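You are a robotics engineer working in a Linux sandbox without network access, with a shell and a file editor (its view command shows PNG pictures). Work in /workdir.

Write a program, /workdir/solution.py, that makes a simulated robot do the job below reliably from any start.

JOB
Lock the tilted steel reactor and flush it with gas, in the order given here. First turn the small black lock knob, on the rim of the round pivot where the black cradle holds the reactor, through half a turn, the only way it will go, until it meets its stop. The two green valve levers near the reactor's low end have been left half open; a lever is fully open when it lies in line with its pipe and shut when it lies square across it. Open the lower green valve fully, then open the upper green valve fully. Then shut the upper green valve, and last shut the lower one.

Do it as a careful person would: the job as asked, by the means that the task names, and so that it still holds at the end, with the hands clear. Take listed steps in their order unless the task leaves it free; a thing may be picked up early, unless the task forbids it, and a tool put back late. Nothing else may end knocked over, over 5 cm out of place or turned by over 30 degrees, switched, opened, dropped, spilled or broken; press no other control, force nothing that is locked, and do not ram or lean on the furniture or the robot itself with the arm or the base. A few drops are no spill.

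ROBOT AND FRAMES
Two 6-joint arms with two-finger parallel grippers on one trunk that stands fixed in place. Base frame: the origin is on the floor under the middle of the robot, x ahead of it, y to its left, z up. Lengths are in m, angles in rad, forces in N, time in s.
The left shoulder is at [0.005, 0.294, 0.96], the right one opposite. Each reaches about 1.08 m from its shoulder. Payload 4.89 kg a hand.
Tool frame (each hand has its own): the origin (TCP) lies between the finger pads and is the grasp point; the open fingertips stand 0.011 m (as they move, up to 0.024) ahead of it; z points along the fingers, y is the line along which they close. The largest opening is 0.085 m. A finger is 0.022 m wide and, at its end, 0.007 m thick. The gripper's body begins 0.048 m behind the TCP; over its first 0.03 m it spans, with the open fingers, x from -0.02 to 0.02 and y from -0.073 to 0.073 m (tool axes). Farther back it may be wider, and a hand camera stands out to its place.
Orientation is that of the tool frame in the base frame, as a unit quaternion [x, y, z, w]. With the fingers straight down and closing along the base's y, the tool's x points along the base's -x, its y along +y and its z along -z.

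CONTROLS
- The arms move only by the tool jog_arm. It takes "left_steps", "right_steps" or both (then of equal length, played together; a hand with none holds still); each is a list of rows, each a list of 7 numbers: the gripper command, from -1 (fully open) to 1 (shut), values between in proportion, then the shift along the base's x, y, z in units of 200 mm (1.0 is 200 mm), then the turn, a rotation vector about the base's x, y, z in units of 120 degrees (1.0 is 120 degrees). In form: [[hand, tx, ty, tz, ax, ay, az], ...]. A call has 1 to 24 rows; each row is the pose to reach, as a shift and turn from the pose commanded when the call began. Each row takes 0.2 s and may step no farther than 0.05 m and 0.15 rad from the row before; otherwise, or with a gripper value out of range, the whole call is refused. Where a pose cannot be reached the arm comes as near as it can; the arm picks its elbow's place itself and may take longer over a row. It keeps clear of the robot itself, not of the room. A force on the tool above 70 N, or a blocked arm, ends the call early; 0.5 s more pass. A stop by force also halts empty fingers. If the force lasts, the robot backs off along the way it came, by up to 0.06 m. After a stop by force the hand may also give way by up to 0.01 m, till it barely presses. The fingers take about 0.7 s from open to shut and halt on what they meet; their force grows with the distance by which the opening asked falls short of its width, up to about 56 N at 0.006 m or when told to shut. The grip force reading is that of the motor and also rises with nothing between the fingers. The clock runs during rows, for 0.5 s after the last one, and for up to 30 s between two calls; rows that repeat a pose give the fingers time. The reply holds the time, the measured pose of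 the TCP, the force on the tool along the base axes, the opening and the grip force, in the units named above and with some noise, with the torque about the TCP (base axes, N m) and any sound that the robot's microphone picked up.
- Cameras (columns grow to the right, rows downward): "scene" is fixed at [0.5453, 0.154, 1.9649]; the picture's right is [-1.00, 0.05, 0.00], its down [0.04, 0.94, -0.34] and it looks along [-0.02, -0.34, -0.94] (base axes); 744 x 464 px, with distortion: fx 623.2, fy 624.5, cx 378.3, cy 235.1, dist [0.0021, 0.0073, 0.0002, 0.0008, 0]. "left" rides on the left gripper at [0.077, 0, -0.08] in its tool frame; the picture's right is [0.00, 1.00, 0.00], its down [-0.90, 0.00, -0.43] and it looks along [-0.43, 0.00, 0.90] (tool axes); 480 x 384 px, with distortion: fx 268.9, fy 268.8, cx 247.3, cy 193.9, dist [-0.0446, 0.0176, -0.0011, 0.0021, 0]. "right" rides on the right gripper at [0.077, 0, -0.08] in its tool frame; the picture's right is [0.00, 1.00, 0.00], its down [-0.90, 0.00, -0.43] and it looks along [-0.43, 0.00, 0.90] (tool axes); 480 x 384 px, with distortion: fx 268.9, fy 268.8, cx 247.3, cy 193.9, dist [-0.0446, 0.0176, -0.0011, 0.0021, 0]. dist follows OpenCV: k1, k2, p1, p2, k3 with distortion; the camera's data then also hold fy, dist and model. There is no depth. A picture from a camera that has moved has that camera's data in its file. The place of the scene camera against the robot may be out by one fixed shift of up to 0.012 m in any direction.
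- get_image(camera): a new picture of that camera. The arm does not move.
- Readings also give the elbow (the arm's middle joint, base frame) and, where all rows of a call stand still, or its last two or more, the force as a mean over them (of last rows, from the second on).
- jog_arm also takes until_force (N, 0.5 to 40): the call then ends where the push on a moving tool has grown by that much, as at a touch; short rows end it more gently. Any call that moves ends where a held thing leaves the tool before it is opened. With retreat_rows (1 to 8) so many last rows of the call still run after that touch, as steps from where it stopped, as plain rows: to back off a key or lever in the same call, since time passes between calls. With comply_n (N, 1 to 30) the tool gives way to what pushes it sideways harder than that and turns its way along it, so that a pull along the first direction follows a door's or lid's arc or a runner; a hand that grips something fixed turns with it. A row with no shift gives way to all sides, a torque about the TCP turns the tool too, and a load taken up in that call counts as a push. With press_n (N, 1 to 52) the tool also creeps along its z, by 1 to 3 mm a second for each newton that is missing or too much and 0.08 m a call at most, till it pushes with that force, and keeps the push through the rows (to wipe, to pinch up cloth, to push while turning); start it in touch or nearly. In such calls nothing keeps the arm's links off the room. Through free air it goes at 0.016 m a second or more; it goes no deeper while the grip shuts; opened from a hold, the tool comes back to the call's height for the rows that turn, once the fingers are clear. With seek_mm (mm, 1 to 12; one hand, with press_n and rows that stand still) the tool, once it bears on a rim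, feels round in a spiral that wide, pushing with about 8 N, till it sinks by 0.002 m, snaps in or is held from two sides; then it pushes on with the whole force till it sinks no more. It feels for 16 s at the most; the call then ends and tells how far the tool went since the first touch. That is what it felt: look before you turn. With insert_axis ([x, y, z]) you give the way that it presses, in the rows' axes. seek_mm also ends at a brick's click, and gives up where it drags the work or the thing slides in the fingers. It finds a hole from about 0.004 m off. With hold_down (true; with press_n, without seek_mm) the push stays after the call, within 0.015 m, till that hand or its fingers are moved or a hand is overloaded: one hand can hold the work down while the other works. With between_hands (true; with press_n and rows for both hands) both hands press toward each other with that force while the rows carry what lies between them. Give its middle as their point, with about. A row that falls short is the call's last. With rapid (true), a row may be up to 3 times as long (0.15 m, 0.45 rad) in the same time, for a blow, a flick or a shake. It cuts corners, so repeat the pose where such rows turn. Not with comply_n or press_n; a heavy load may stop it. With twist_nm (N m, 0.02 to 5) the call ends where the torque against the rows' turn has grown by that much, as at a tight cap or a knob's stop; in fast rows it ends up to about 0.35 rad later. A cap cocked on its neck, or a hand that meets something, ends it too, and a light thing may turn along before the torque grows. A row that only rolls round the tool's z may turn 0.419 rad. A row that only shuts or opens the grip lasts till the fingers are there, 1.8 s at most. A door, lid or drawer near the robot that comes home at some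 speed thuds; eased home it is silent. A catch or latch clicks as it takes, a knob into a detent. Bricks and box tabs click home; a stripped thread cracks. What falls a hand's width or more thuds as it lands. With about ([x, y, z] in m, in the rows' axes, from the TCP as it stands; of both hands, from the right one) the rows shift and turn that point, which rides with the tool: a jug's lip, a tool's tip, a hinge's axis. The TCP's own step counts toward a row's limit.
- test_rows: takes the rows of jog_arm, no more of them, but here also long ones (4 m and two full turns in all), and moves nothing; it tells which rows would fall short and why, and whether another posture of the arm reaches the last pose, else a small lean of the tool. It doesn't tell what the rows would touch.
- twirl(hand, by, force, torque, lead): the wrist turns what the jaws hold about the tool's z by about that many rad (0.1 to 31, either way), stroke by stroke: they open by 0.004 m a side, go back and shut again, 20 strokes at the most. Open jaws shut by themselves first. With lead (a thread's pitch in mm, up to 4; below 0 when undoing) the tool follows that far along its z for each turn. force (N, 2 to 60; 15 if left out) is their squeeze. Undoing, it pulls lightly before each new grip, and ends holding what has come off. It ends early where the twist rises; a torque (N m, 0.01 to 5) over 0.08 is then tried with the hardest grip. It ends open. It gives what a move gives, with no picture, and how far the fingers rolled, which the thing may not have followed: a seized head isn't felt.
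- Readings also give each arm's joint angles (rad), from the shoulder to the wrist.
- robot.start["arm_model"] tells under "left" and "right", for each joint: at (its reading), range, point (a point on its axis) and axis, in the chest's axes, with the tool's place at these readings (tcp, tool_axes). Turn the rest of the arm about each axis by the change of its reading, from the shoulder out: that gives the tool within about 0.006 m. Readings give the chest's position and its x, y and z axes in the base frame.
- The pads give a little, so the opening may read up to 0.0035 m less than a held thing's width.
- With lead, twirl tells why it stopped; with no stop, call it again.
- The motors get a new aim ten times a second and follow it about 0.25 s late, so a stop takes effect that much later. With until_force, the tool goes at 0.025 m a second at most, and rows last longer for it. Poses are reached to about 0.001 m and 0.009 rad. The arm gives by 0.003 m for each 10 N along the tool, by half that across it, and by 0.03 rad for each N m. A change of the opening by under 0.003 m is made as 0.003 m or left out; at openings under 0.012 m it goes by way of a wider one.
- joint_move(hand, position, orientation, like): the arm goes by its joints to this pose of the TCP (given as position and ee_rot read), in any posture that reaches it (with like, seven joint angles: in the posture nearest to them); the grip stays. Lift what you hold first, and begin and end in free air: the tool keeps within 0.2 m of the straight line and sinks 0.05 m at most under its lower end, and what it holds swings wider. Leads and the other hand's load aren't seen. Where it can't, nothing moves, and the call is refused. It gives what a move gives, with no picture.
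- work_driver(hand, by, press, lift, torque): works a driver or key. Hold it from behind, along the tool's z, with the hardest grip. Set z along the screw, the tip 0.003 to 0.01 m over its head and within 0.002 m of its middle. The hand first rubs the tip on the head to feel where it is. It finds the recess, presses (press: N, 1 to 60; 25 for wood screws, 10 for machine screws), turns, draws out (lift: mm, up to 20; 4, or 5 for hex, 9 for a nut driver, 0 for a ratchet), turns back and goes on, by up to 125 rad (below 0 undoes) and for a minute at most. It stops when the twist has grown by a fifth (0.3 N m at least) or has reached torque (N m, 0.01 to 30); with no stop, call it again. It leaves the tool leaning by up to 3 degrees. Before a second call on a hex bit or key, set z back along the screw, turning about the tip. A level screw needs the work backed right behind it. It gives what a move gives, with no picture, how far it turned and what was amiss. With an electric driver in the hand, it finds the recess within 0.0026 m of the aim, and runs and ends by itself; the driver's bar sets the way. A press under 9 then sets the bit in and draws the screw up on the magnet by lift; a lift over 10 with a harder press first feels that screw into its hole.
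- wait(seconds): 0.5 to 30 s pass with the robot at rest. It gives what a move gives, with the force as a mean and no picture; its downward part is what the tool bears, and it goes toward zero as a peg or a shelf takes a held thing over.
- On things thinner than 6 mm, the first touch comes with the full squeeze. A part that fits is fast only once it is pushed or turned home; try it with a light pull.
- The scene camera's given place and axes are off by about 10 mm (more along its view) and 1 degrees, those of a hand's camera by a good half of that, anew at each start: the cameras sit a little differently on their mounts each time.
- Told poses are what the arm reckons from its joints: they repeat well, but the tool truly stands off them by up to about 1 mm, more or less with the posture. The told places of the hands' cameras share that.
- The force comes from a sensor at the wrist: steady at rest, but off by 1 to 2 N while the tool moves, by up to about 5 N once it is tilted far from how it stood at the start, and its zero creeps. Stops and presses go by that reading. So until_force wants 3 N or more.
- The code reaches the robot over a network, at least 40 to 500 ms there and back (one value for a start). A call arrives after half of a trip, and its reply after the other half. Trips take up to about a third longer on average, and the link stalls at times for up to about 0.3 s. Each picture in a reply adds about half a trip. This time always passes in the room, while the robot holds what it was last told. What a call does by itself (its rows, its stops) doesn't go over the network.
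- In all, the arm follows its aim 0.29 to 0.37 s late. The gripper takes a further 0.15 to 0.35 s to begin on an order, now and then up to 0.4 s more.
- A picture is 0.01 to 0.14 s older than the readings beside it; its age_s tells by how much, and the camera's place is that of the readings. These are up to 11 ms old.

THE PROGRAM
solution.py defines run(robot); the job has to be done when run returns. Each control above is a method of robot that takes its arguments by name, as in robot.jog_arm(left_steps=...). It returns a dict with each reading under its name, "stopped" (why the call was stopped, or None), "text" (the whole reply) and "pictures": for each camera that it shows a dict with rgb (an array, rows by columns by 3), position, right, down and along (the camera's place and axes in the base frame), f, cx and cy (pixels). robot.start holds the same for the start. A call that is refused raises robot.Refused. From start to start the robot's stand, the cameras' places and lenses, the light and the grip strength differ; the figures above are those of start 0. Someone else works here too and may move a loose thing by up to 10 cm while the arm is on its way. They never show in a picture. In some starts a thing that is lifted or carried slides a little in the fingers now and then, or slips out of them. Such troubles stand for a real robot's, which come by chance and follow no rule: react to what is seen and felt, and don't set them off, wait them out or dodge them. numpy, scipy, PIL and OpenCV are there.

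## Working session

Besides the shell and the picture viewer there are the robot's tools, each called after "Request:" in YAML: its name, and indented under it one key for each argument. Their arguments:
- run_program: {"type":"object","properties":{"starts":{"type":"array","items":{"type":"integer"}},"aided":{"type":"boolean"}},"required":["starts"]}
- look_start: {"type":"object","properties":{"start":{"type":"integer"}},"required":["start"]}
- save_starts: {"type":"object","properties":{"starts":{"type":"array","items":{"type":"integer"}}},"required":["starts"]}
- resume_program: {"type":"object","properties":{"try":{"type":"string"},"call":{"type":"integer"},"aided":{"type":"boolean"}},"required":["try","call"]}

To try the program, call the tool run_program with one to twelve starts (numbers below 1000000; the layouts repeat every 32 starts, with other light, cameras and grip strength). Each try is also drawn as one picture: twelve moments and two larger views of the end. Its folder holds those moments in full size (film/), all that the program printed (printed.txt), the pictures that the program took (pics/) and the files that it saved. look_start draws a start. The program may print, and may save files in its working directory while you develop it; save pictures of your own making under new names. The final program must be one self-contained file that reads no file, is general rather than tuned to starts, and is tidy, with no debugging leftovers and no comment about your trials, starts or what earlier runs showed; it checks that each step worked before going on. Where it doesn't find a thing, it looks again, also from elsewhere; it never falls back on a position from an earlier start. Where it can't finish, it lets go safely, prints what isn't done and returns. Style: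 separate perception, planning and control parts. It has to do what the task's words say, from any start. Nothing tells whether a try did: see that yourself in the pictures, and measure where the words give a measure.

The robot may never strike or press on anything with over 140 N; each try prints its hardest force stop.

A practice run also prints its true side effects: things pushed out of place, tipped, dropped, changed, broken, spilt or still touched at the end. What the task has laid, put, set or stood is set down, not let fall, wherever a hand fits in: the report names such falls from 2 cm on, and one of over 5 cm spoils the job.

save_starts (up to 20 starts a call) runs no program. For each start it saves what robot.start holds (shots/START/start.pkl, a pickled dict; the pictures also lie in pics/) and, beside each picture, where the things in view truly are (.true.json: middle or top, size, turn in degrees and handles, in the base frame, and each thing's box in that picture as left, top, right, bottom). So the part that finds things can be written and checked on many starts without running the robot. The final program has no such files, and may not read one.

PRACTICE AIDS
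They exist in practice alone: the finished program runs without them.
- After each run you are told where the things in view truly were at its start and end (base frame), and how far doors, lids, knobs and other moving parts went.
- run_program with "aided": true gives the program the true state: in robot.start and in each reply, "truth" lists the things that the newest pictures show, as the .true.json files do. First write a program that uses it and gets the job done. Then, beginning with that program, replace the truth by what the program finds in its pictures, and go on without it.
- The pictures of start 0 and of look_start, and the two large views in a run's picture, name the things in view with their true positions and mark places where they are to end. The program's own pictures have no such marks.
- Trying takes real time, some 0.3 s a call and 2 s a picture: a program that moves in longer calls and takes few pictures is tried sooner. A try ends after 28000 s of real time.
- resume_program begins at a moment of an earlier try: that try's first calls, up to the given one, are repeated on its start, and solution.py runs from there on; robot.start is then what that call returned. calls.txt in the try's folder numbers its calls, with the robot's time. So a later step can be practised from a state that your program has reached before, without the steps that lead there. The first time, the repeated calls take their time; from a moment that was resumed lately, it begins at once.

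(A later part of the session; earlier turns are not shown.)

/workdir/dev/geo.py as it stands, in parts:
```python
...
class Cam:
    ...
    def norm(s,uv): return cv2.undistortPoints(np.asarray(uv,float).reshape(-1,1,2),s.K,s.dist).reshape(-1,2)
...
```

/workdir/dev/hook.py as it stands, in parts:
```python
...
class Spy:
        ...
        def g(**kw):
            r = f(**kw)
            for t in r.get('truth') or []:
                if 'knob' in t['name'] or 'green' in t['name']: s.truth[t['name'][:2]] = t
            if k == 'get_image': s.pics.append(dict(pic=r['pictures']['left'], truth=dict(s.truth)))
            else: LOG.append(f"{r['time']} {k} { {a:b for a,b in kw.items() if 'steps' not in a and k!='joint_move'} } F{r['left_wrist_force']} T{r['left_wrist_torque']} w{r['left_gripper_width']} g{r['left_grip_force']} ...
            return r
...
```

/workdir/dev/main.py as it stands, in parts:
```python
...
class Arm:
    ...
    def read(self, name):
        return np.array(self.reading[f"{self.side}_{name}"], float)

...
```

Request:
run_program:
  starts: [5,6,7,8,11,13,15]
  aided: true

```text
start 5: the program ran to its end; ended at 369 s after 176 calls; force stops 0; side effects: none; picture: runs/014_start5/film.png
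truly, at the start (base frame, m): tilt lock knob middle [0.641, -0.086, 1.234], turned to 180.0 degrees (shut 0.0, open 180.0); lower green vent valve middle [0.709, 0.064, 1.117], turned to 45.0 degrees (shut 0.0, open 90.0); upper green gas valve middle [0.694, 0.006, 1.205], turned to 45.0 degrees (shut 0.0, open 90.0); cream water tube middle [0.629, 0.288, 1.261]; white sensor tube middle [0.662, -0.049, 1.298]; blue gas tube middle [0.681, 0.261, 1.418]; white water tube middle [0.68, 0.27, 1.269]; transmitter cable middle [0.69, -0.089, 1.288]; thin white tube middle [0.705, 0.195, 1.219]; black sensor cable middle [0.668, -0.069, 1.165]; black mains lead middle [0.74, 0.194, 1.225]; red mains switch middle [0.697, 0.369, 1.246], turned to 0.0 degrees (shut 0.0, open 90.0); white thermocouple wire middle [0.597, -0.139, 1.011]; grey data cable middle [0.722, 0.187, 1.15]; flow meter cable middle [0.684, -0.139, 1.055]
truly, at the end (base frame, m): tilt lock knob middle [0.641, -0.086, 1.234], turned to -0.0 degrees (shut 0.0, open 180.0); lower green vent valve middle [0.712, 0.073, 1.116], turned to -0.0 degrees (shut 0.0, open 90.0); upper green gas valve middle [0.693, 0.002, 1.198], turned to -0.0 degrees (shut 0.0, open 90.0); grey data cable middle [0.722, 0.187, 1.15]; thin white tube middle [0.706, 0.195, 1.219]; black sensor cable middle [0.677, -0.062, 1.164]; cream water tube middle [0.629, 0.288, 1.261]; black mains lead middle [0.74, 0.194, 1.225]; white water tube middle [0.68, 0.27, 1.269]; blue vent tube middle [0.678, 0.176, 0.918]; white sensor tube middle [0.667, -0.05, 1.298]; white thermocouple wire middle [0.597, -0.139, 1.011]; white signal wire middle [0.713, 0.076, 0.897]; level pump cover middle [0.676, 0.372, 1.101], turned to 0.0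 degrees (shut 0.0, open 100.0); transmitter cable middle [0.69, -0.09, 1.288]; flow meter cable middle [0.683, -0.138, 1.052]
truly, parts that move: tilt lock knob turns from 0 (shut) to 180 (open) degrees: 180 at the start, -0 to 180 on the way, -0 at the end; lower green vent valve turns from 0 (shut) to 90 (open) degrees: 45 at the start, -0 to 90 on the way, -0 at the end; upper green gas valve turns from 0 (shut) to 90 (open) degrees: 45 at the start, 0 to 90 on the way, -0 at the end; red mains switch turns from 0 (shut) to 90 (open) degrees: 0 at the start, 0 to 0 on the way, 0 at the end; carbon dioxide float slides from 0 (shut) to 75 (open) mm: -0 at the start, -0 to -0 on the way, -0 at the end; sampler ring pin slides from 0 (shut) to 14 (open) mm: -0 at the start, -0 to -0 on the way, -0 at the end; steel reactor turns from -4 (shut) to 8 (open) degrees: -2.9 at the start, -2.9 to -2.9 on the way, -2.9 at the end; level pump cover turns from 0 (shut) to 100 (open) degrees: 0 at the start, 0 to 0 on the way, 0 at the end
yaw-15.3 ti[  0.6  -0.8 -28.3] lo[  0.8   0.2 -28.7] up[  1.1   0.  -28.8]  k56.0(56.3) k5.2(5.0) k2.4(1.9) k0.2(-0.0) k0.4(-0.0) l46(45.0) l90(90.0) u44(45.0) u90(89.8) u90(89.8) u0(0.0) l90(90.0) l-0(-0.0)

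start 6: the program ran to its end; ended at 366 s after 190 calls; force stops 0; side effects: none; picture: runs/014_start6/film.png
truly, at the start (base frame, m): tilt lock knob middle [0.641, -0.136, 1.234], turned to 180.0 degrees (shut 0.0, open 180.0); lower green vent valve middle [0.709, 0.014, 1.117], turned to 45.0 degrees (shut 0.0, open 90.0); upper green gas valve middle [0.694, -0.044, 1.205], turned to 45.0 degrees (shut 0.0, open 90.0); cream water tube middle [0.629, 0.238, 1.261]; blue gas tube middle [0.681, 0.211, 1.418]; white water tube middle [0.68, 0.22, 1.269]; thin white tube middle [0.705, 0.145, 1.219]; white sensor tube middle [0.662, -0.099, 1.298]; black mains lead middle [0.74, 0.144, 1.225]; grey data cable middle [0.722, 0.137, 1.15]; transmitter cable middle [0.69, -0.139, 1.288]; black sensor cable middle [0.668, -0.119, 1.165]; level pump switch middle [0.716, 0.32, 1.172], turned to -12.0 degrees (shut -12.0, open 12.0); white pump hose middle [0.612, 0.482, 1.311]; level pump cover middle [0.676, 0.322, 1.101], turned to 0.0 degrees (shut 0.0, open 100.0); level pump rotor middle [0.685, 0.322, 1.1], turned to 0.0 degrees (shut 0.0, open 360.0)
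truly, at the end (base frame, m): tilt lock knob middle [0.641, -0.136, 1.234], turned to -0.0 degrees (shut 0.0, open 180.0); lower green vent valve middle [0.712, 0.023, 1.116], turned to -0.0 degrees (shut 0.0, open 90.0); upper green gas valve middle [0.693, -0.048, 1.198], turned to -0.0 degrees (shut 0.0, open 90.0); grey data cable middle [0.723, 0.136, 1.15]; thin white tube middle [0.705, 0.145, 1.219]; black sensor cable middle [0.677, -0.111, 1.164]; cream water tube middle [0.629, 0.238, 1.261]; black mains lead middle [0.74, 0.144, 1.225]; white water tube middle [0.68, 0.22, 1.269]; blue vent tube middle [0.678, 0.126, 0.918]; white sensor tube middle [0.667, -0.099, 1.298]; white thermocouple wire middle [0.597, -0.189, 1.011]; white signal wire middle [0.713, 0.026, 0.897]; transmitter cable middle [0.69, -0.139, 1.288]; flow meter cable middle [0.686, -0.187, 1.053]; black manifold cable middle [0.717, 0.044, 0.861]
truly, parts that move: tilt lock knob turns from 0 (shut) to 180 (open) degrees: 180 at the start, -0 to 180 on the way, -0 at the end; lower green vent valve turns from 0 (shut) to 90 (open) degrees: 45 at the start, -0 to 90 on the way, -0 at the end; upper green gas valve turns from 0 (shut) to 90 (open) degrees: 45 at the start, -0 to 90 on the way, -0 at the end; level pump switch turns from -12 (shut) to 12 (open) degrees: -12 at the start, -12 to -12 on the way, -12 at the end; level pump cover turns from 0 (shut) to 100 (open) degrees: 0 at the start, 0 to 0 on the way, 0 at the end; level pump rotor turns from 0 (shut) to 360 (open) degrees: 0 at the start, 0 to 0 on the way, 0 at the end; red mains switch turns from 0 (shut) to 90 (open) degrees: 0 at the start, 0 to 0 on the way, 0 at the end; carbon dioxide float slides from 0 (shut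) to 75 (open) mm: -0 at the start, -0 to -0 on the way, -0 at the end
yaw-15.3 ti[  0.2   0.1 -28.8] lo[  0.7   0.9 -28.8] up[  0.7   0.8 -28.8]  k55.8(56.1) k5.3(5.4) k2.4(2.3) k0.2(0.5) k-0.2(-0.0) k0.1(-0.0) l46(45.0) l91(90.0) u43(45.0) u89(90.0) u90(90.0) u-1(-0.0) l91(90.0) l-0(-0.0)

start 7: the program ran to its end; ended at 304 s after 162 calls; force stops 0; side effects: none; picture: runs/014_start7/film.png
truly, at the start (base frame, m): tilt lock knob middle [0.591, -0.086, 1.234], turned to 180.0 degrees (shut 0.0, open 180.0); lower green vent valve middle [0.659, 0.064, 1.117], turned to 45.0 degrees (shut 0.0, open 90.0); upper green gas valve middle [0.644, 0.006, 1.205], turned to 45.0 degrees (shut 0.0, open 90.0); cream water tube middle [0.579, 0.288, 1.261]; white sensor tube middle [0.612, -0.049, 1.298]; transmitter cable middle [0.64, -0.089, 1.288]; blue gas tube middle [0.631, 0.261, 1.418]; white water tube middle [0.63, 0.27, 1.269]; thin white tube middle [0.655, 0.195, 1.219]; black sensor cable middle [0.618, -0.069, 1.165]; black mains lead middle [0.69, 0.194, 1.225]; grey data cable middle [0.672, 0.187, 1.15]; red mains switch middle [0.647, 0.369, 1.246], turned to 0.0 degrees (shut 0.0, open 90.0); white thermocouple wire middle [0.547, -0.139, 1.011]; flow meter cable middle [0.634, -0.139, 1.055]; steel reactor middle [0.761, -0.196, 1.256], turned to -2.9 degrees (shut -4.0, open 8.0)
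truly, at the end (base frame, m): tilt lock knob middle [0.591, -0.086, 1.234], turned to -0.0 degrees (shut 0.0, open 180.0); lower green vent valve middle [0.662, 0.073, 1.116], turned to -0.0 degrees (shut 0.0, open 90.0); upper green gas valve middle [0.643, 0.002, 1.198], turned to -0.0 degrees (shut 0.0, open 90.0); grey data cable middle [0.673, 0.187, 1.15]; thin white tube middle [0.655, 0.195, 1.219]; black sensor cable middle [0.625, -0.061, 1.164]; cream water tube middle [0.579, 0.288, 1.261]; black mains lead middle [0.69, 0.194, 1.225]; white water tube middle [0.63, 0.27, 1.269]; blue vent tube middle [0.628, 0.176, 0.918]; white sensor tube middle [0.614, -0.049, 1.298]; white thermocouple wire middle [0.547, -0.139, 1.011]; level pump cover middle [0.626, 0.373, 1.101], turned to 0.0 degrees (shut 0.0, open 100.0); white signal wire middle [0.663, 0.077, 0.897]; transmitter cable middle [0.64, -0.09, 1.288]; flow meter cable middle [0.634, -0.138, 1.052]
truly, parts that move: tilt lock knob turns from 0 (shut) to 180 (open) degrees: 180 at the start, -0 to 180 on the way, -0 at the end; lower green vent valve turns from 0 (shut) to 90 (open) degrees: 45 at the start, -0 to 90 on the way, -0 at the end; upper green gas valve turns from 0 (shut) to 90 (open) degrees: 45 at the start, -0 to 90 on the way, -0 at the end; red mains switch turns from 0 (shut) to 90 (open) degrees: 0 at the start, 0 to 0 on the way, 0 at the end; steel reactor turns from -4 (shut) to 8 (open) degrees: -2.9 at the start, -2.9 to -2.9 on the way, -2.9 at the end; level pump switch turns from -12 (shut) to 12 (open) degrees: -12 at the start, -12 to -12 on the way, -12 at the end; level pump cover turns from 0 (shut) to 100 (open) degrees: 0 at the start, 0 to 0 on the way, 0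 at the end; level pump rotor turns from 0 (shut) to 360 (open) degrees: 0 at the start, 0 to 0 on the way, 0 at the end
yaw-16.3 ti[ -0.4   1.5 -30. ] lo[  0.4   1.5 -28.9] up[  0.5   1.9 -29.9]  k55.7(56.0) k1.5(1.5) k0.5(-0.0) k0.4(-0.0) l46(45.0) l90(89.9) u44(45.0) u90(90.0) u90(90.0) u0(-0.0) l90(89.9) l-0(-0.0)

start 8: the program ran to its end; ended at 324 s after 162 calls; force stops 0; side effects: none; picture: runs/014_start8/film.png
truly, at the start (base frame, m): tilt lock knob middle [0.641, -0.086, 1.234], turned to 180.0 degrees (shut 0.0, open 180.0); lower green vent valve middle [0.709, 0.064, 1.117], turned to 45.0 degrees (shut 0.0, open 90.0); upper green gas valve middle [0.694, 0.006, 1.205], turned to 45.0 degrees (shut 0.0, open 90.0); white sensor tube middle [0.662, -0.049, 1.298]; cream water tube middle [0.629, 0.288, 1.261]; transmitter cable middle [0.69, -0.089, 1.288]; blue gas tube middle [0.681, 0.261, 1.418]; white water tube middle [0.68, 0.27, 1.269]; black sensor cable middle [0.668, -0.069, 1.165]; thin white tube middle [0.705, 0.195, 1.219]; red mains switch middle [0.697, 0.369, 1.246], turned to 0.0 degrees (shut 0.0, open 90.0); black mains lead middle [0.74, 0.194, 1.225]; grey data cable middle [0.722, 0.187, 1.15]; white pump hose middle [0.612, 0.532, 1.311]; white thermocouple wire middle [0.597, -0.139, 1.011]
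truly, at the end (base frame, m): tilt lock knob middle [0.641, -0.086, 1.234], turned to -0.0 degrees (shut 0.0, open 180.0); lower green vent valve middle [0.712, 0.073, 1.116], turned to -0.0 degrees (shut 0.0, open 90.0); upper green gas valve middle [0.693, 0.002, 1.198], turned to -0.0 degrees (shut 0.0, open 90.0); grey data cable middle [0.723, 0.187, 1.15]; thin white tube middle [0.705, 0.195, 1.219]; black sensor cable middle [0.677, -0.062, 1.164]; cream water tube middle [0.629, 0.288, 1.261]; black mains lead middle [0.74, 0.194, 1.225]; white water tube middle [0.68, 0.27, 1.269]; blue vent tube middle [0.678, 0.176, 0.918]; white sensor tube middle [0.667, -0.05, 1.298]; white thermocouple wire middle [0.597, -0.14, 1.011]; level pump cover middle [0.676, 0.372, 1.101], turned to 0.0 degrees (shut 0.0, open 100.0); white signal wire middle [0.713, 0.076, 0.897]; level pump rotor middle [0.685, 0.372, 1.1], turned to 0.0 degrees (shut 0.0, open 360.0); flow meter cable middle [0.683, -0.138, 1.052]
truly, parts that move: tilt lock knob turns from 0 (shut) to 180 (open) degrees: 180 at the start, -0 to 180 on the way, -0 at the end; lower green vent valve turns from 0 (shut) to 90 (open) degrees: 45 at the start, -0 to 90 on the way, -0 at the end; upper green gas valve turns from 0 (shut) to 90 (open) degrees: 45 at the start, -0 to 89.7 on the way, -0 at the end; red mains switch turns from 0 (shut) to 90 (open) degrees: 0 at the start, 0 to 0 on the way, 0 at the end; carbon dioxide float slides from 0 (shut) to 75 (open) mm: -0 at the start, -0 to -0 on the way, -0 at the end; sampler ring pin slides from 0 (shut) to 14 (open) mm: -0 at the start, -0 to -0 on the way, -0 at the end; steel reactor turns from -4 (shut) to 8 (open) degrees: -2.9 at the start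, -2.9 to -2.9 on the way, -2.9 at the end; level pump switch turns from -12 (shut) to 12 (open) degrees: -12 at the start, -12 to -12 on the way, -12 at the end
yaw-15.9 ti[ -1.3   0.2 -27.1] lo[ -0.8   1.1 -26.9] up[ -0.7   0.8 -27.6]  k55.1(55.8) k2.8(3.5) k0.0(0.3) k-0.2(-0.0) l46(45.0) l90(90.0) u43(45.0) u89(89.7) u89(89.7) u-1(-0.0) l90(90.0) l-0(-0.0)

start 11: the program ran to its end; ended at 401 s after 178 calls; force stops 0; side effects: none; picture: runs/014_start11/film.png
truly, at the start (base frame, m): tilt lock knob middle [0.641, -0.086, 1.234], turned to 180.0 degrees (shut 0.0, open 180.0); lower green vent valve middle [0.709, 0.064, 1.117], turned to 45.0 degrees (shut 0.0, open 90.0); upper green gas valve middle [0.694, 0.006, 1.205], turned to 45.0 degrees (shut 0.0, open 90.0); cream water tube middle [0.629, 0.288, 1.261]; white sensor tube middle [0.662, -0.049, 1.298]; transmitter cable middle [0.69, -0.089, 1.288]; blue gas tube middle [0.681, 0.261, 1.418]; white water tube middle [0.68, 0.27, 1.269]; black sensor cable middle [0.668, -0.069, 1.165]; thin white tube middle [0.705, 0.195, 1.219]; black mains lead middle [0.74, 0.194, 1.225]; white thermocouple wire middle [0.597, -0.139, 1.011]; grey data cable middle [0.722, 0.187, 1.15]; flow meter cable middle [0.684, -0.139, 1.055]
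truly, at the end (base frame, m): tilt lock knob middle [0.641, -0.086, 1.234], turned to -0.0 degrees (shut 0.0, open 180.0); lower green vent valve middle [0.712, 0.073, 1.116], turned to 0.0 degrees (shut 0.0, open 90.0); upper green gas valve middle [0.693, 0.002, 1.198], turned to 0.0 degrees (shut 0.0, open 90.0); grey data cable middle [0.723, 0.187, 1.15]; thin white tube middle [0.705, 0.195, 1.219]; black sensor cable middle [0.677, -0.062, 1.164]; cream water tube middle [0.629, 0.288, 1.261]; black mains lead middle [0.74, 0.194, 1.225]; white water tube middle [0.68, 0.27, 1.269]; blue vent tube middle [0.678, 0.176, 0.918]; white sensor tube middle [0.668, -0.05, 1.298]; white thermocouple wire middle [0.597, -0.139, 1.011]; level pump cover middle [0.676, 0.372, 1.101], turned to 0.0 degrees (shut 0.0, open 100.0); white signal wire middle [0.713, 0.076, 0.897]; level pump rotor middle [0.685, 0.372, 1.1], turned to 0.0 degrees (shut 0.0, open 360.0); flow meter cable middle [0.683, -0.138, 1.052]
truly, parts that move: tilt lock knob turns from 0 (shut) to 180 (open) degrees: 180 at the start, -0 to 180 on the way, -0 at the end; lower green vent valve turns from 0 (shut) to 90 (open) degrees: 45 at the start, 0 to 90 on the way, 0 at the end; upper green gas valve turns from 0 (shut) to 90 (open) degrees: 45 at the start, 0 to 90 on the way, 0 at the end; carbon dioxide float slides from 0 (shut) to 75 (open) mm: -0 at the start, -0 to -0 on the way, -0 at the end; red mains switch turns from 0 (shut) to 90 (open) degrees: 0 at the start, 0 to 0 on the way, 0 at the end; sampler ring pin slides from 0 (shut) to 14 (open) mm: -0 at the start, -0 to -0 on the way, -0 at the end; steel reactor turns from -4 (shut) to 8 (open) degrees: -2.9 at the start, -2.9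 to -2.9 on the way, -2.9 at the end; level pump cover turns from 0 (shut) to 100 (open) degrees: 0 at the start, 0 to 0 on the way, 0 at the end
yaw-16.0 ti[ -0.3   0.3 -26.7] lo[  0.3   1.2 -27. ] up[  0.3   1.1 -27.8]  k55.9(55.9) k3.6(3.9) k1.4(1.5) k0.1(-0.0) k0.1(-0.0) l47(45.0) l90(90.0) u44(45.0) u90(89.8) u90(89.8) u-1(0.1) l90(90.0) l-0(0.0)

start 13: the program ran to its end; ended at 407 s after 176 calls; force stops 0; side effects: none; picture: runs/014_start13/film.png
truly, at the start (base frame, m): tilt lock knob middle [0.591, -0.086, 1.234], turned to 180.0 degrees (shut 0.0, open 180.0); lower green vent valve middle [0.659, 0.064, 1.117], turned to 45.0 degrees (shut 0.0, open 90.0); upper green gas valve middle [0.644, 0.006, 1.205], turned to 45.0 degrees (shut 0.0, open 90.0); white sensor tube middle [0.612, -0.049, 1.298]; cream water tube middle [0.579, 0.288, 1.261]; transmitter cable middle [0.64, -0.089, 1.288]; blue gas tube middle [0.631, 0.261, 1.418]; white water tube middle [0.63, 0.27, 1.269]; black sensor cable middle [0.618, -0.069, 1.165]; thin white tube middle [0.655, 0.195, 1.219]; red mains switch middle [0.647, 0.369, 1.246], turned to 0.0 degrees (shut 0.0, open 90.0); black mains lead middle [0.69, 0.194, 1.225]; short white tube middle [0.609, 0.428, 1.444]; grey data cable middle [0.672, 0.187, 1.15]; white pump hose middle [0.562, 0.532, 1.311]; level pump switch middle [0.666, 0.37, 1.172], turned to -12.0 degrees (shut -12.0, open 12.0)
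truly, at the end (base frame, m): tilt lock knob middle [0.591, -0.086, 1.234], turned to -0.0 degrees (shut 0.0, open 180.0); lower green vent valve middle [0.662, 0.073, 1.116], turned to 0.0 degrees (shut 0.0, open 90.0); upper green gas valve middle [0.643, 0.002, 1.198], turned to 0.1 degrees (shut 0.0, open 90.0); grey data cable middle [0.673, 0.187, 1.15]; thin white tube middle [0.656, 0.195, 1.219]; black sensor cable middle [0.627, -0.062, 1.164]; cream water tube middle [0.579, 0.288, 1.261]; black mains lead middle [0.69, 0.194, 1.225]; white water tube middle [0.63, 0.27, 1.269]; blue vent tube middle [0.628, 0.176, 0.918]; white sensor tube middle [0.618, -0.05, 1.298]; white thermocouple wire middle [0.547, -0.139, 1.011]; level pump cover middle [0.626, 0.372, 1.101], turned to 0.0 degrees (shut 0.0, open 100.0); white signal wire middle [0.663, 0.076, 0.897]; level pump rotor middle [0.635, 0.372, 1.1], turned to 0.0 degrees (shut 0.0, open 360.0); flow meter cable middle [0.633, -0.138, 1.052]
truly, parts that move: tilt lock knob turns from 0 (shut) to 180 (open) degrees: 180 at the start, -0 to 180 on the way, -0 at the end; lower green vent valve turns from 0 (shut) to 90 (open) degrees: 45 at the start, 0 to 90 on the way, 0 at the end; upper green gas valve turns from 0 (shut) to 90 (open) degrees: 45 at the start, 0 to 90 on the way, 0.1 at the end; red mains switch turns from 0 (shut) to 90 (open) degrees: 0 at the start, 0 to 0 on the way, 0 at the end; level pump switch turns from -12 (shut) to 12 (open) degrees: -12 at the start, -12 to -12 on the way, -12 at the end; level pump cover turns from 0 (shut) to 100 (open) degrees: 0 at the start, 0 to 0 on the way, 0 at the end; black sample valve wheel turns from 0 (shut) to 180 (open) degrees: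 0 at the start, 0 to 0 on the way, 0 at the end; sampler ring pin slides from 0 (shut) to 14 (open) mm: -0 at the start, -0 to -0 on the way, -0 at the end
yaw-15.6 ti[ -0.8  -0.3 -27.9] lo[ -0.5   0.3 -28.3] up[ -0.4   0.2 -28.7]  k56.3(56.3) k3.7(3.1) k1.1(0.4) k0.5(-0.0) k0.6(-0.0) l46(45.0) l90(90.0) u44(45.0) u89(89.9) u89(89.9) u0(0.2) l90(90.0) l-0(0.0)

start 15: the program ran to its end; ended at 321 s after 164 calls; force stops 0; side effects: none; picture: runs/014_start15/film.png
truly, at the start (base frame, m): tilt lock knob middle [0.641, -0.136, 1.234], turned to 180.0 degrees (shut 0.0, open 180.0); lower green vent valve middle [0.709, 0.014, 1.117], turned to 45.0 degrees (shut 0.0, open 90.0); upper green gas valve middle [0.694, -0.044, 1.205], turned to 45.0 degrees (shut 0.0, open 90.0); cream water tube middle [0.629, 0.238, 1.261]; white sensor tube middle [0.662, -0.099, 1.298]; blue gas tube middle [0.681, 0.211, 1.418]; white water tube middle [0.68, 0.22, 1.269]; transmitter cable middle [0.69, -0.139, 1.288]; thin white tube middle [0.705, 0.145, 1.219]; black sensor cable middle [0.668, -0.119, 1.165]; black mains lead middle [0.74, 0.144, 1.225]; grey data cable middle [0.722, 0.137, 1.15]; white pump hose middle [0.612, 0.482, 1.311]; level pump switch middle [0.716, 0.32, 1.172], turned to -12.0 degrees (shut -12.0, open 12.0); level pump cover middle [0.676, 0.322, 1.101], turned to 0.0 degrees (shut 0.0, open 100.0); level pump rotor middle [0.685, 0.322, 1.1], turned to 0.0 degrees (shut 0.0, open 360.0)
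truly, at the end (base frame, m): tilt lock knob middle [0.641, -0.136, 1.234], turned to -0.0 degrees (shut 0.0, open 180.0); lower green vent valve middle [0.712, 0.023, 1.116], turned to -0.0 degrees (shut 0.0, open 90.0); upper green gas valve middle [0.693, -0.048, 1.198], turned to -0.0 degrees (shut 0.0, open 90.0); grey data cable middle [0.723, 0.137, 1.15]; thin white tube middle [0.706, 0.145, 1.219]; cream water tube middle [0.629, 0.238, 1.261]; black mains lead middle [0.74, 0.144, 1.225]; white water tube middle [0.68, 0.22, 1.269]; black sensor cable middle [0.677, -0.112, 1.164]; blue vent tube middle [0.678, 0.126, 0.918]; white sensor tube middle [0.667, -0.1, 1.298]; white signal wire middle [0.713, 0.026, 0.897]; white thermocouple wire middle [0.597, -0.189, 1.011]; transmitter cable middle [0.69, -0.139, 1.288]; flow meter cable middle [0.683, -0.188, 1.052]; black manifold cable middle [0.717, 0.044, 0.861]
truly, parts that move: tilt lock knob turns from 0 (shut) to 180 (open) degrees: 180 at the start, -0 to 180 on the way, -0 at the end; lower green vent valve turns from 0 (shut) to 90 (open) degrees: 45 at the start, -0 to 90 on the way, -0 at the end; upper green gas valve turns from 0 (shut) to 90 (open) degrees: 45 at the start, -0 to 90 on the way, -0 at the end; level pump switch turns from -12 (shut) to 12 (open) degrees: -12 at the start, -12 to -12 on the way, -12 at the end; level pump cover turns from 0 (shut) to 100 (open) degrees: 0 at the start, 0 to 0 on the way, 0 at the end; level pump rotor turns from 0 (shut) to 360 (open) degrees: 0 at the start, 0 to 0 on the way, 0 at the end; red mains switch turns from 0 (shut) to 90 (open) degrees: 0 at the start, 0 to 0 on the way, 0 at the end; carbon dioxide float slides from 0 (shut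) to 75 (open) mm: -0 at the start, -0 to -0 on the way, -0 at the end
yaw-15.7 ti[  0.1   1.  -26.4] lo[  0.7   1.9 -26.4] up[  1.    1.2 -26.8]  k56.2(56.2) k2.3(2.5) k-0.1(-0.0) k-0.0(-0.0) l47(45.0) l90(90.0) u44(45.0) u90(90.0) u90(90.0) u0(-0.0) l90(90.0) l-0(-0.0)
```

```bash
cd /workdir && python3 - <<'E'
import re,glob,numpy as np
for f in sorted(glob.glob('runs/01[34]*/log.txt')):
    L=open(f).read().split('\n')
    F=np.array([eval(re.search(r'F(\[.*?\])',l).group(1)) for l in L]); g=max(float(re.search(r' g([\d.-]+)',l).group(1)) for l in L)
    st=[l[:60] for l in L if 'stopped' in l and "twist_nm': 0.4" not in l]
    print(f,'maxF %.1f'%np.linalg.norm(F,axis=1).max(),'grip',g,st)
E
python3 dev/offl.py runs/014_start{7,8,11,15} | cut -c1-260; sed -n '455,480p' dev/main.py
```

```text
runs/013_start1/log.txt maxF 11.1 grip 56.2 []
runs/013_start2/log.txt maxF 8.6 grip 54.3 []
runs/013_start3/log.txt maxF 12.0 grip 54.6 []
runs/013_start4/log.txt maxF 8.1 grip 44.3 []
runs/014_start11/log.txt maxF 8.2 grip 48.3 []
runs/014_start13/log.txt maxF 8.1 grip 51.5 []
runs/014_start15/log.txt maxF 6.1 grip 56.5 []
runs/014_start5/log.txt maxF 7.3 grip 44.4 []
runs/014_start6/log.txt maxF 6.9 grip 48.5 []
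runs/014_start7/log.txt maxF 7.1 grip 52.4 []
runs/014_start8/log.txt maxF 7.7 grip 54.2 []
014_start7 k3 mis0.33 yaw-16.3 lo[  0.4   1.5 -28.9] a76.1 L52.2 p-168 up[  0.5   1.9 -29.9] a58.1 L48.5 p94  ti[ -0.4   1.5 -30. ] ph36.7 piv0.30 knob0.62 tube[169, 129] knob-piv [-39.6 -17.4 -21.6]
   knob 56.0:-16.4(r2.00) 1.5:1.3(r2.06) -0.0:0.4(r2.05) -0.0:0.2(r2.04)
   lo 45:46(0.29) 45:46(0.26) 90:90(0.25) 90:89(0.37) 90:90(0.28) 90:90(0.39) -0:0(0.26) -0:0(0.30)
   up 45:44(0.22) 45:43(0.37) 90:91(0.24) 90:89(0.28) 90:91(0.22) 90:90(0.26) -0:0(0.27) -0:0(0.29)
014_start8 k3 mis0.26 yaw-15.9 lo[ -0.8   1.1 -26.9] a76.1 L51.5 p-168 up[ -0.7   0.8 -27.6] a58.0 L47.8 p93  ti[ -1.3   0.2 -27.1] ph36.6 piv0.30 knob0.62 tube[197, 188] knob-piv [-39.6 -17.7 -21.9]
   knob 55.8:-17.3(r2.17) 3.5:2.4(r2.15) 0.3:-0.4(r2.31) -0.0:-0.6(r2.23)
   lo 45:46(0.28) 45:46(0.39) 90:91(0.29) 90:90(0.34) 90:91(0.29) 90:90(0.39) -0:-1(0.23) -0:0(0.23)
   up 45:43(0.22) 45:43(0.34) 90:90(0.23) 90:89(0.28) 90:90(0.21) 90:88(0.29) -0:-1(0.28) -0:0(0.31)
014_start11 k3 mis0.26 yaw-16.0 lo[  0.3   1.2 -27. ] a76.4 L51.3 p-168 up[  0.3   1.1 -27.8] a58.0 L47.4 p94  ti[ -0.3   0.3 -26.7] ph38.3 piv0.30 knob0.62 tube[202, 162] knob-piv [-38.5 -17.8 -21.2]
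   knob 55.9:-18.1(r2.15) 3.9:1.6(r2.34) 1.5:-0.6(r2.36) -0.0:-1.9(r2.26) -0.0:-1.9(r2.28)
   lo 45:46(0.23) 45:47(0.40) 90:91(0.32) 90:90(0.30) 90:91(0.32) 90:90(0.33) 0:-1(0.25) 0:0(0.19)
   up 45:44(0.24) 45:44(0.33) 90:92(0.22) 90:89(0.23) 90:90(0.33) 90:91(0.21) 90:89(0.29) 0:-1(0.31) 0:0(0.30)
014_start15 k3 mis0.23 yaw-15.7 lo[  0.7   1.9 -26.4] a75.7 L51.7 p-167 up[  1.    1.2 -26.8] a57.8 L47.8 p94  ti[  0.1   1.  -26.4] ph37.6 piv0.30 knob0.65 tube[178, 157] knob-piv [-41.  -16.2 -22.3]
   knob 56.2:-17.3(r2.00) 2.5:0.7(r2.10) -0.0:-1.6(r2.10) -0.0:-1.6(r2.08)
   lo 45:46(0.22) 45:48(0.74) 90:90(0.33) 90:89(0.93) 90:91(0.34) 90:89(0.88) -0:-1(0.22) -0:3(0.83) -0:0(0.18)
   up 45:44(0.21) 45:44(0.28) 90:90(0.21) 90:89(0.24) 90:90(0.21) 90:89(0.25) -0:0(0.30) -0:0(0.36)
    weights = np.maximum(contrasts - np.median(contrasts), 0)
    return np.angle(weights @ np.exp(1j * KNOB_LOBES * phases)) / KNOB_LOBES


# ---------------------------------------------------------------------------
# Planning
# ---------------------------------------------------------------------------

FINGER_REACH = 0.0235  # of the nearly shut fingertips, ahead of the TCP
KNOB_BITE = 0.018  # how far the fingertips go past the knob's face
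LEVER_BITE = 0.009  # how far they go past the lever's middle plane
LEVER_GRIP_RADIUS = 0.017
CLEARANCE = 0.11  # between a grasp and the plane in which the hand travels
CAMERA_ON_TOP = 90 * DEG
WRIST_SWING = 160 * DEG  # either way from the camera on top

IDLE_HAND_PLACE = np.array([0.25, -0.45, 1.38])
CAMERA_ON_TOP_POSTURE = [0.85, -0.3, 0.0, 1.8, 0.0, -2.3, 0.0]

# Looks over the bench from above the robot's own plate: y, z, then pan and dip in degrees.
SEARCH_X = 0.36
SEARCH_LOOKS = [(0.12, 1.30, -10, 0), (0.03, 1.30, -5, 0), (0.07, 1.21, -10, 0),
                (-0.08, 1.27, -25, 0), (0.20, 1.24, -25, 0), (0.12, 1.24, 15, 0),
                (0.0, 1.38, 0, 15), (0.10, 1.38, -35, 0), (0.20, 1.33, 5, 10)]
# Looks at a part: pan and dip off the front's normal, and the camera's side, in degrees.
SURVEY_LOOKS = [(0, 0, 90), (0, 8, 180), (0, 28, 235), (-17, 5, 120), (0, 22, 90), (0, 17, 0), (8, 28, -45)]
```

```bash
cd /workdir && cp dev/main.py solution.py && python3 -m pyflakes solution.py 2>&1 | head; awk 'length>120' solution.py | wc -l; grep -n -i -E "truth|pickle|open\(|start [0-9]|debug|trial" solution.py; wc -l solution.py; python3 -c "import solution"
```

```text
python3.13: No module named pyflakes
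0
442:        trial = moved(values)
443:        return -knob_contrast(views, front, trial.face, trial.phase)
819 solution.py
```

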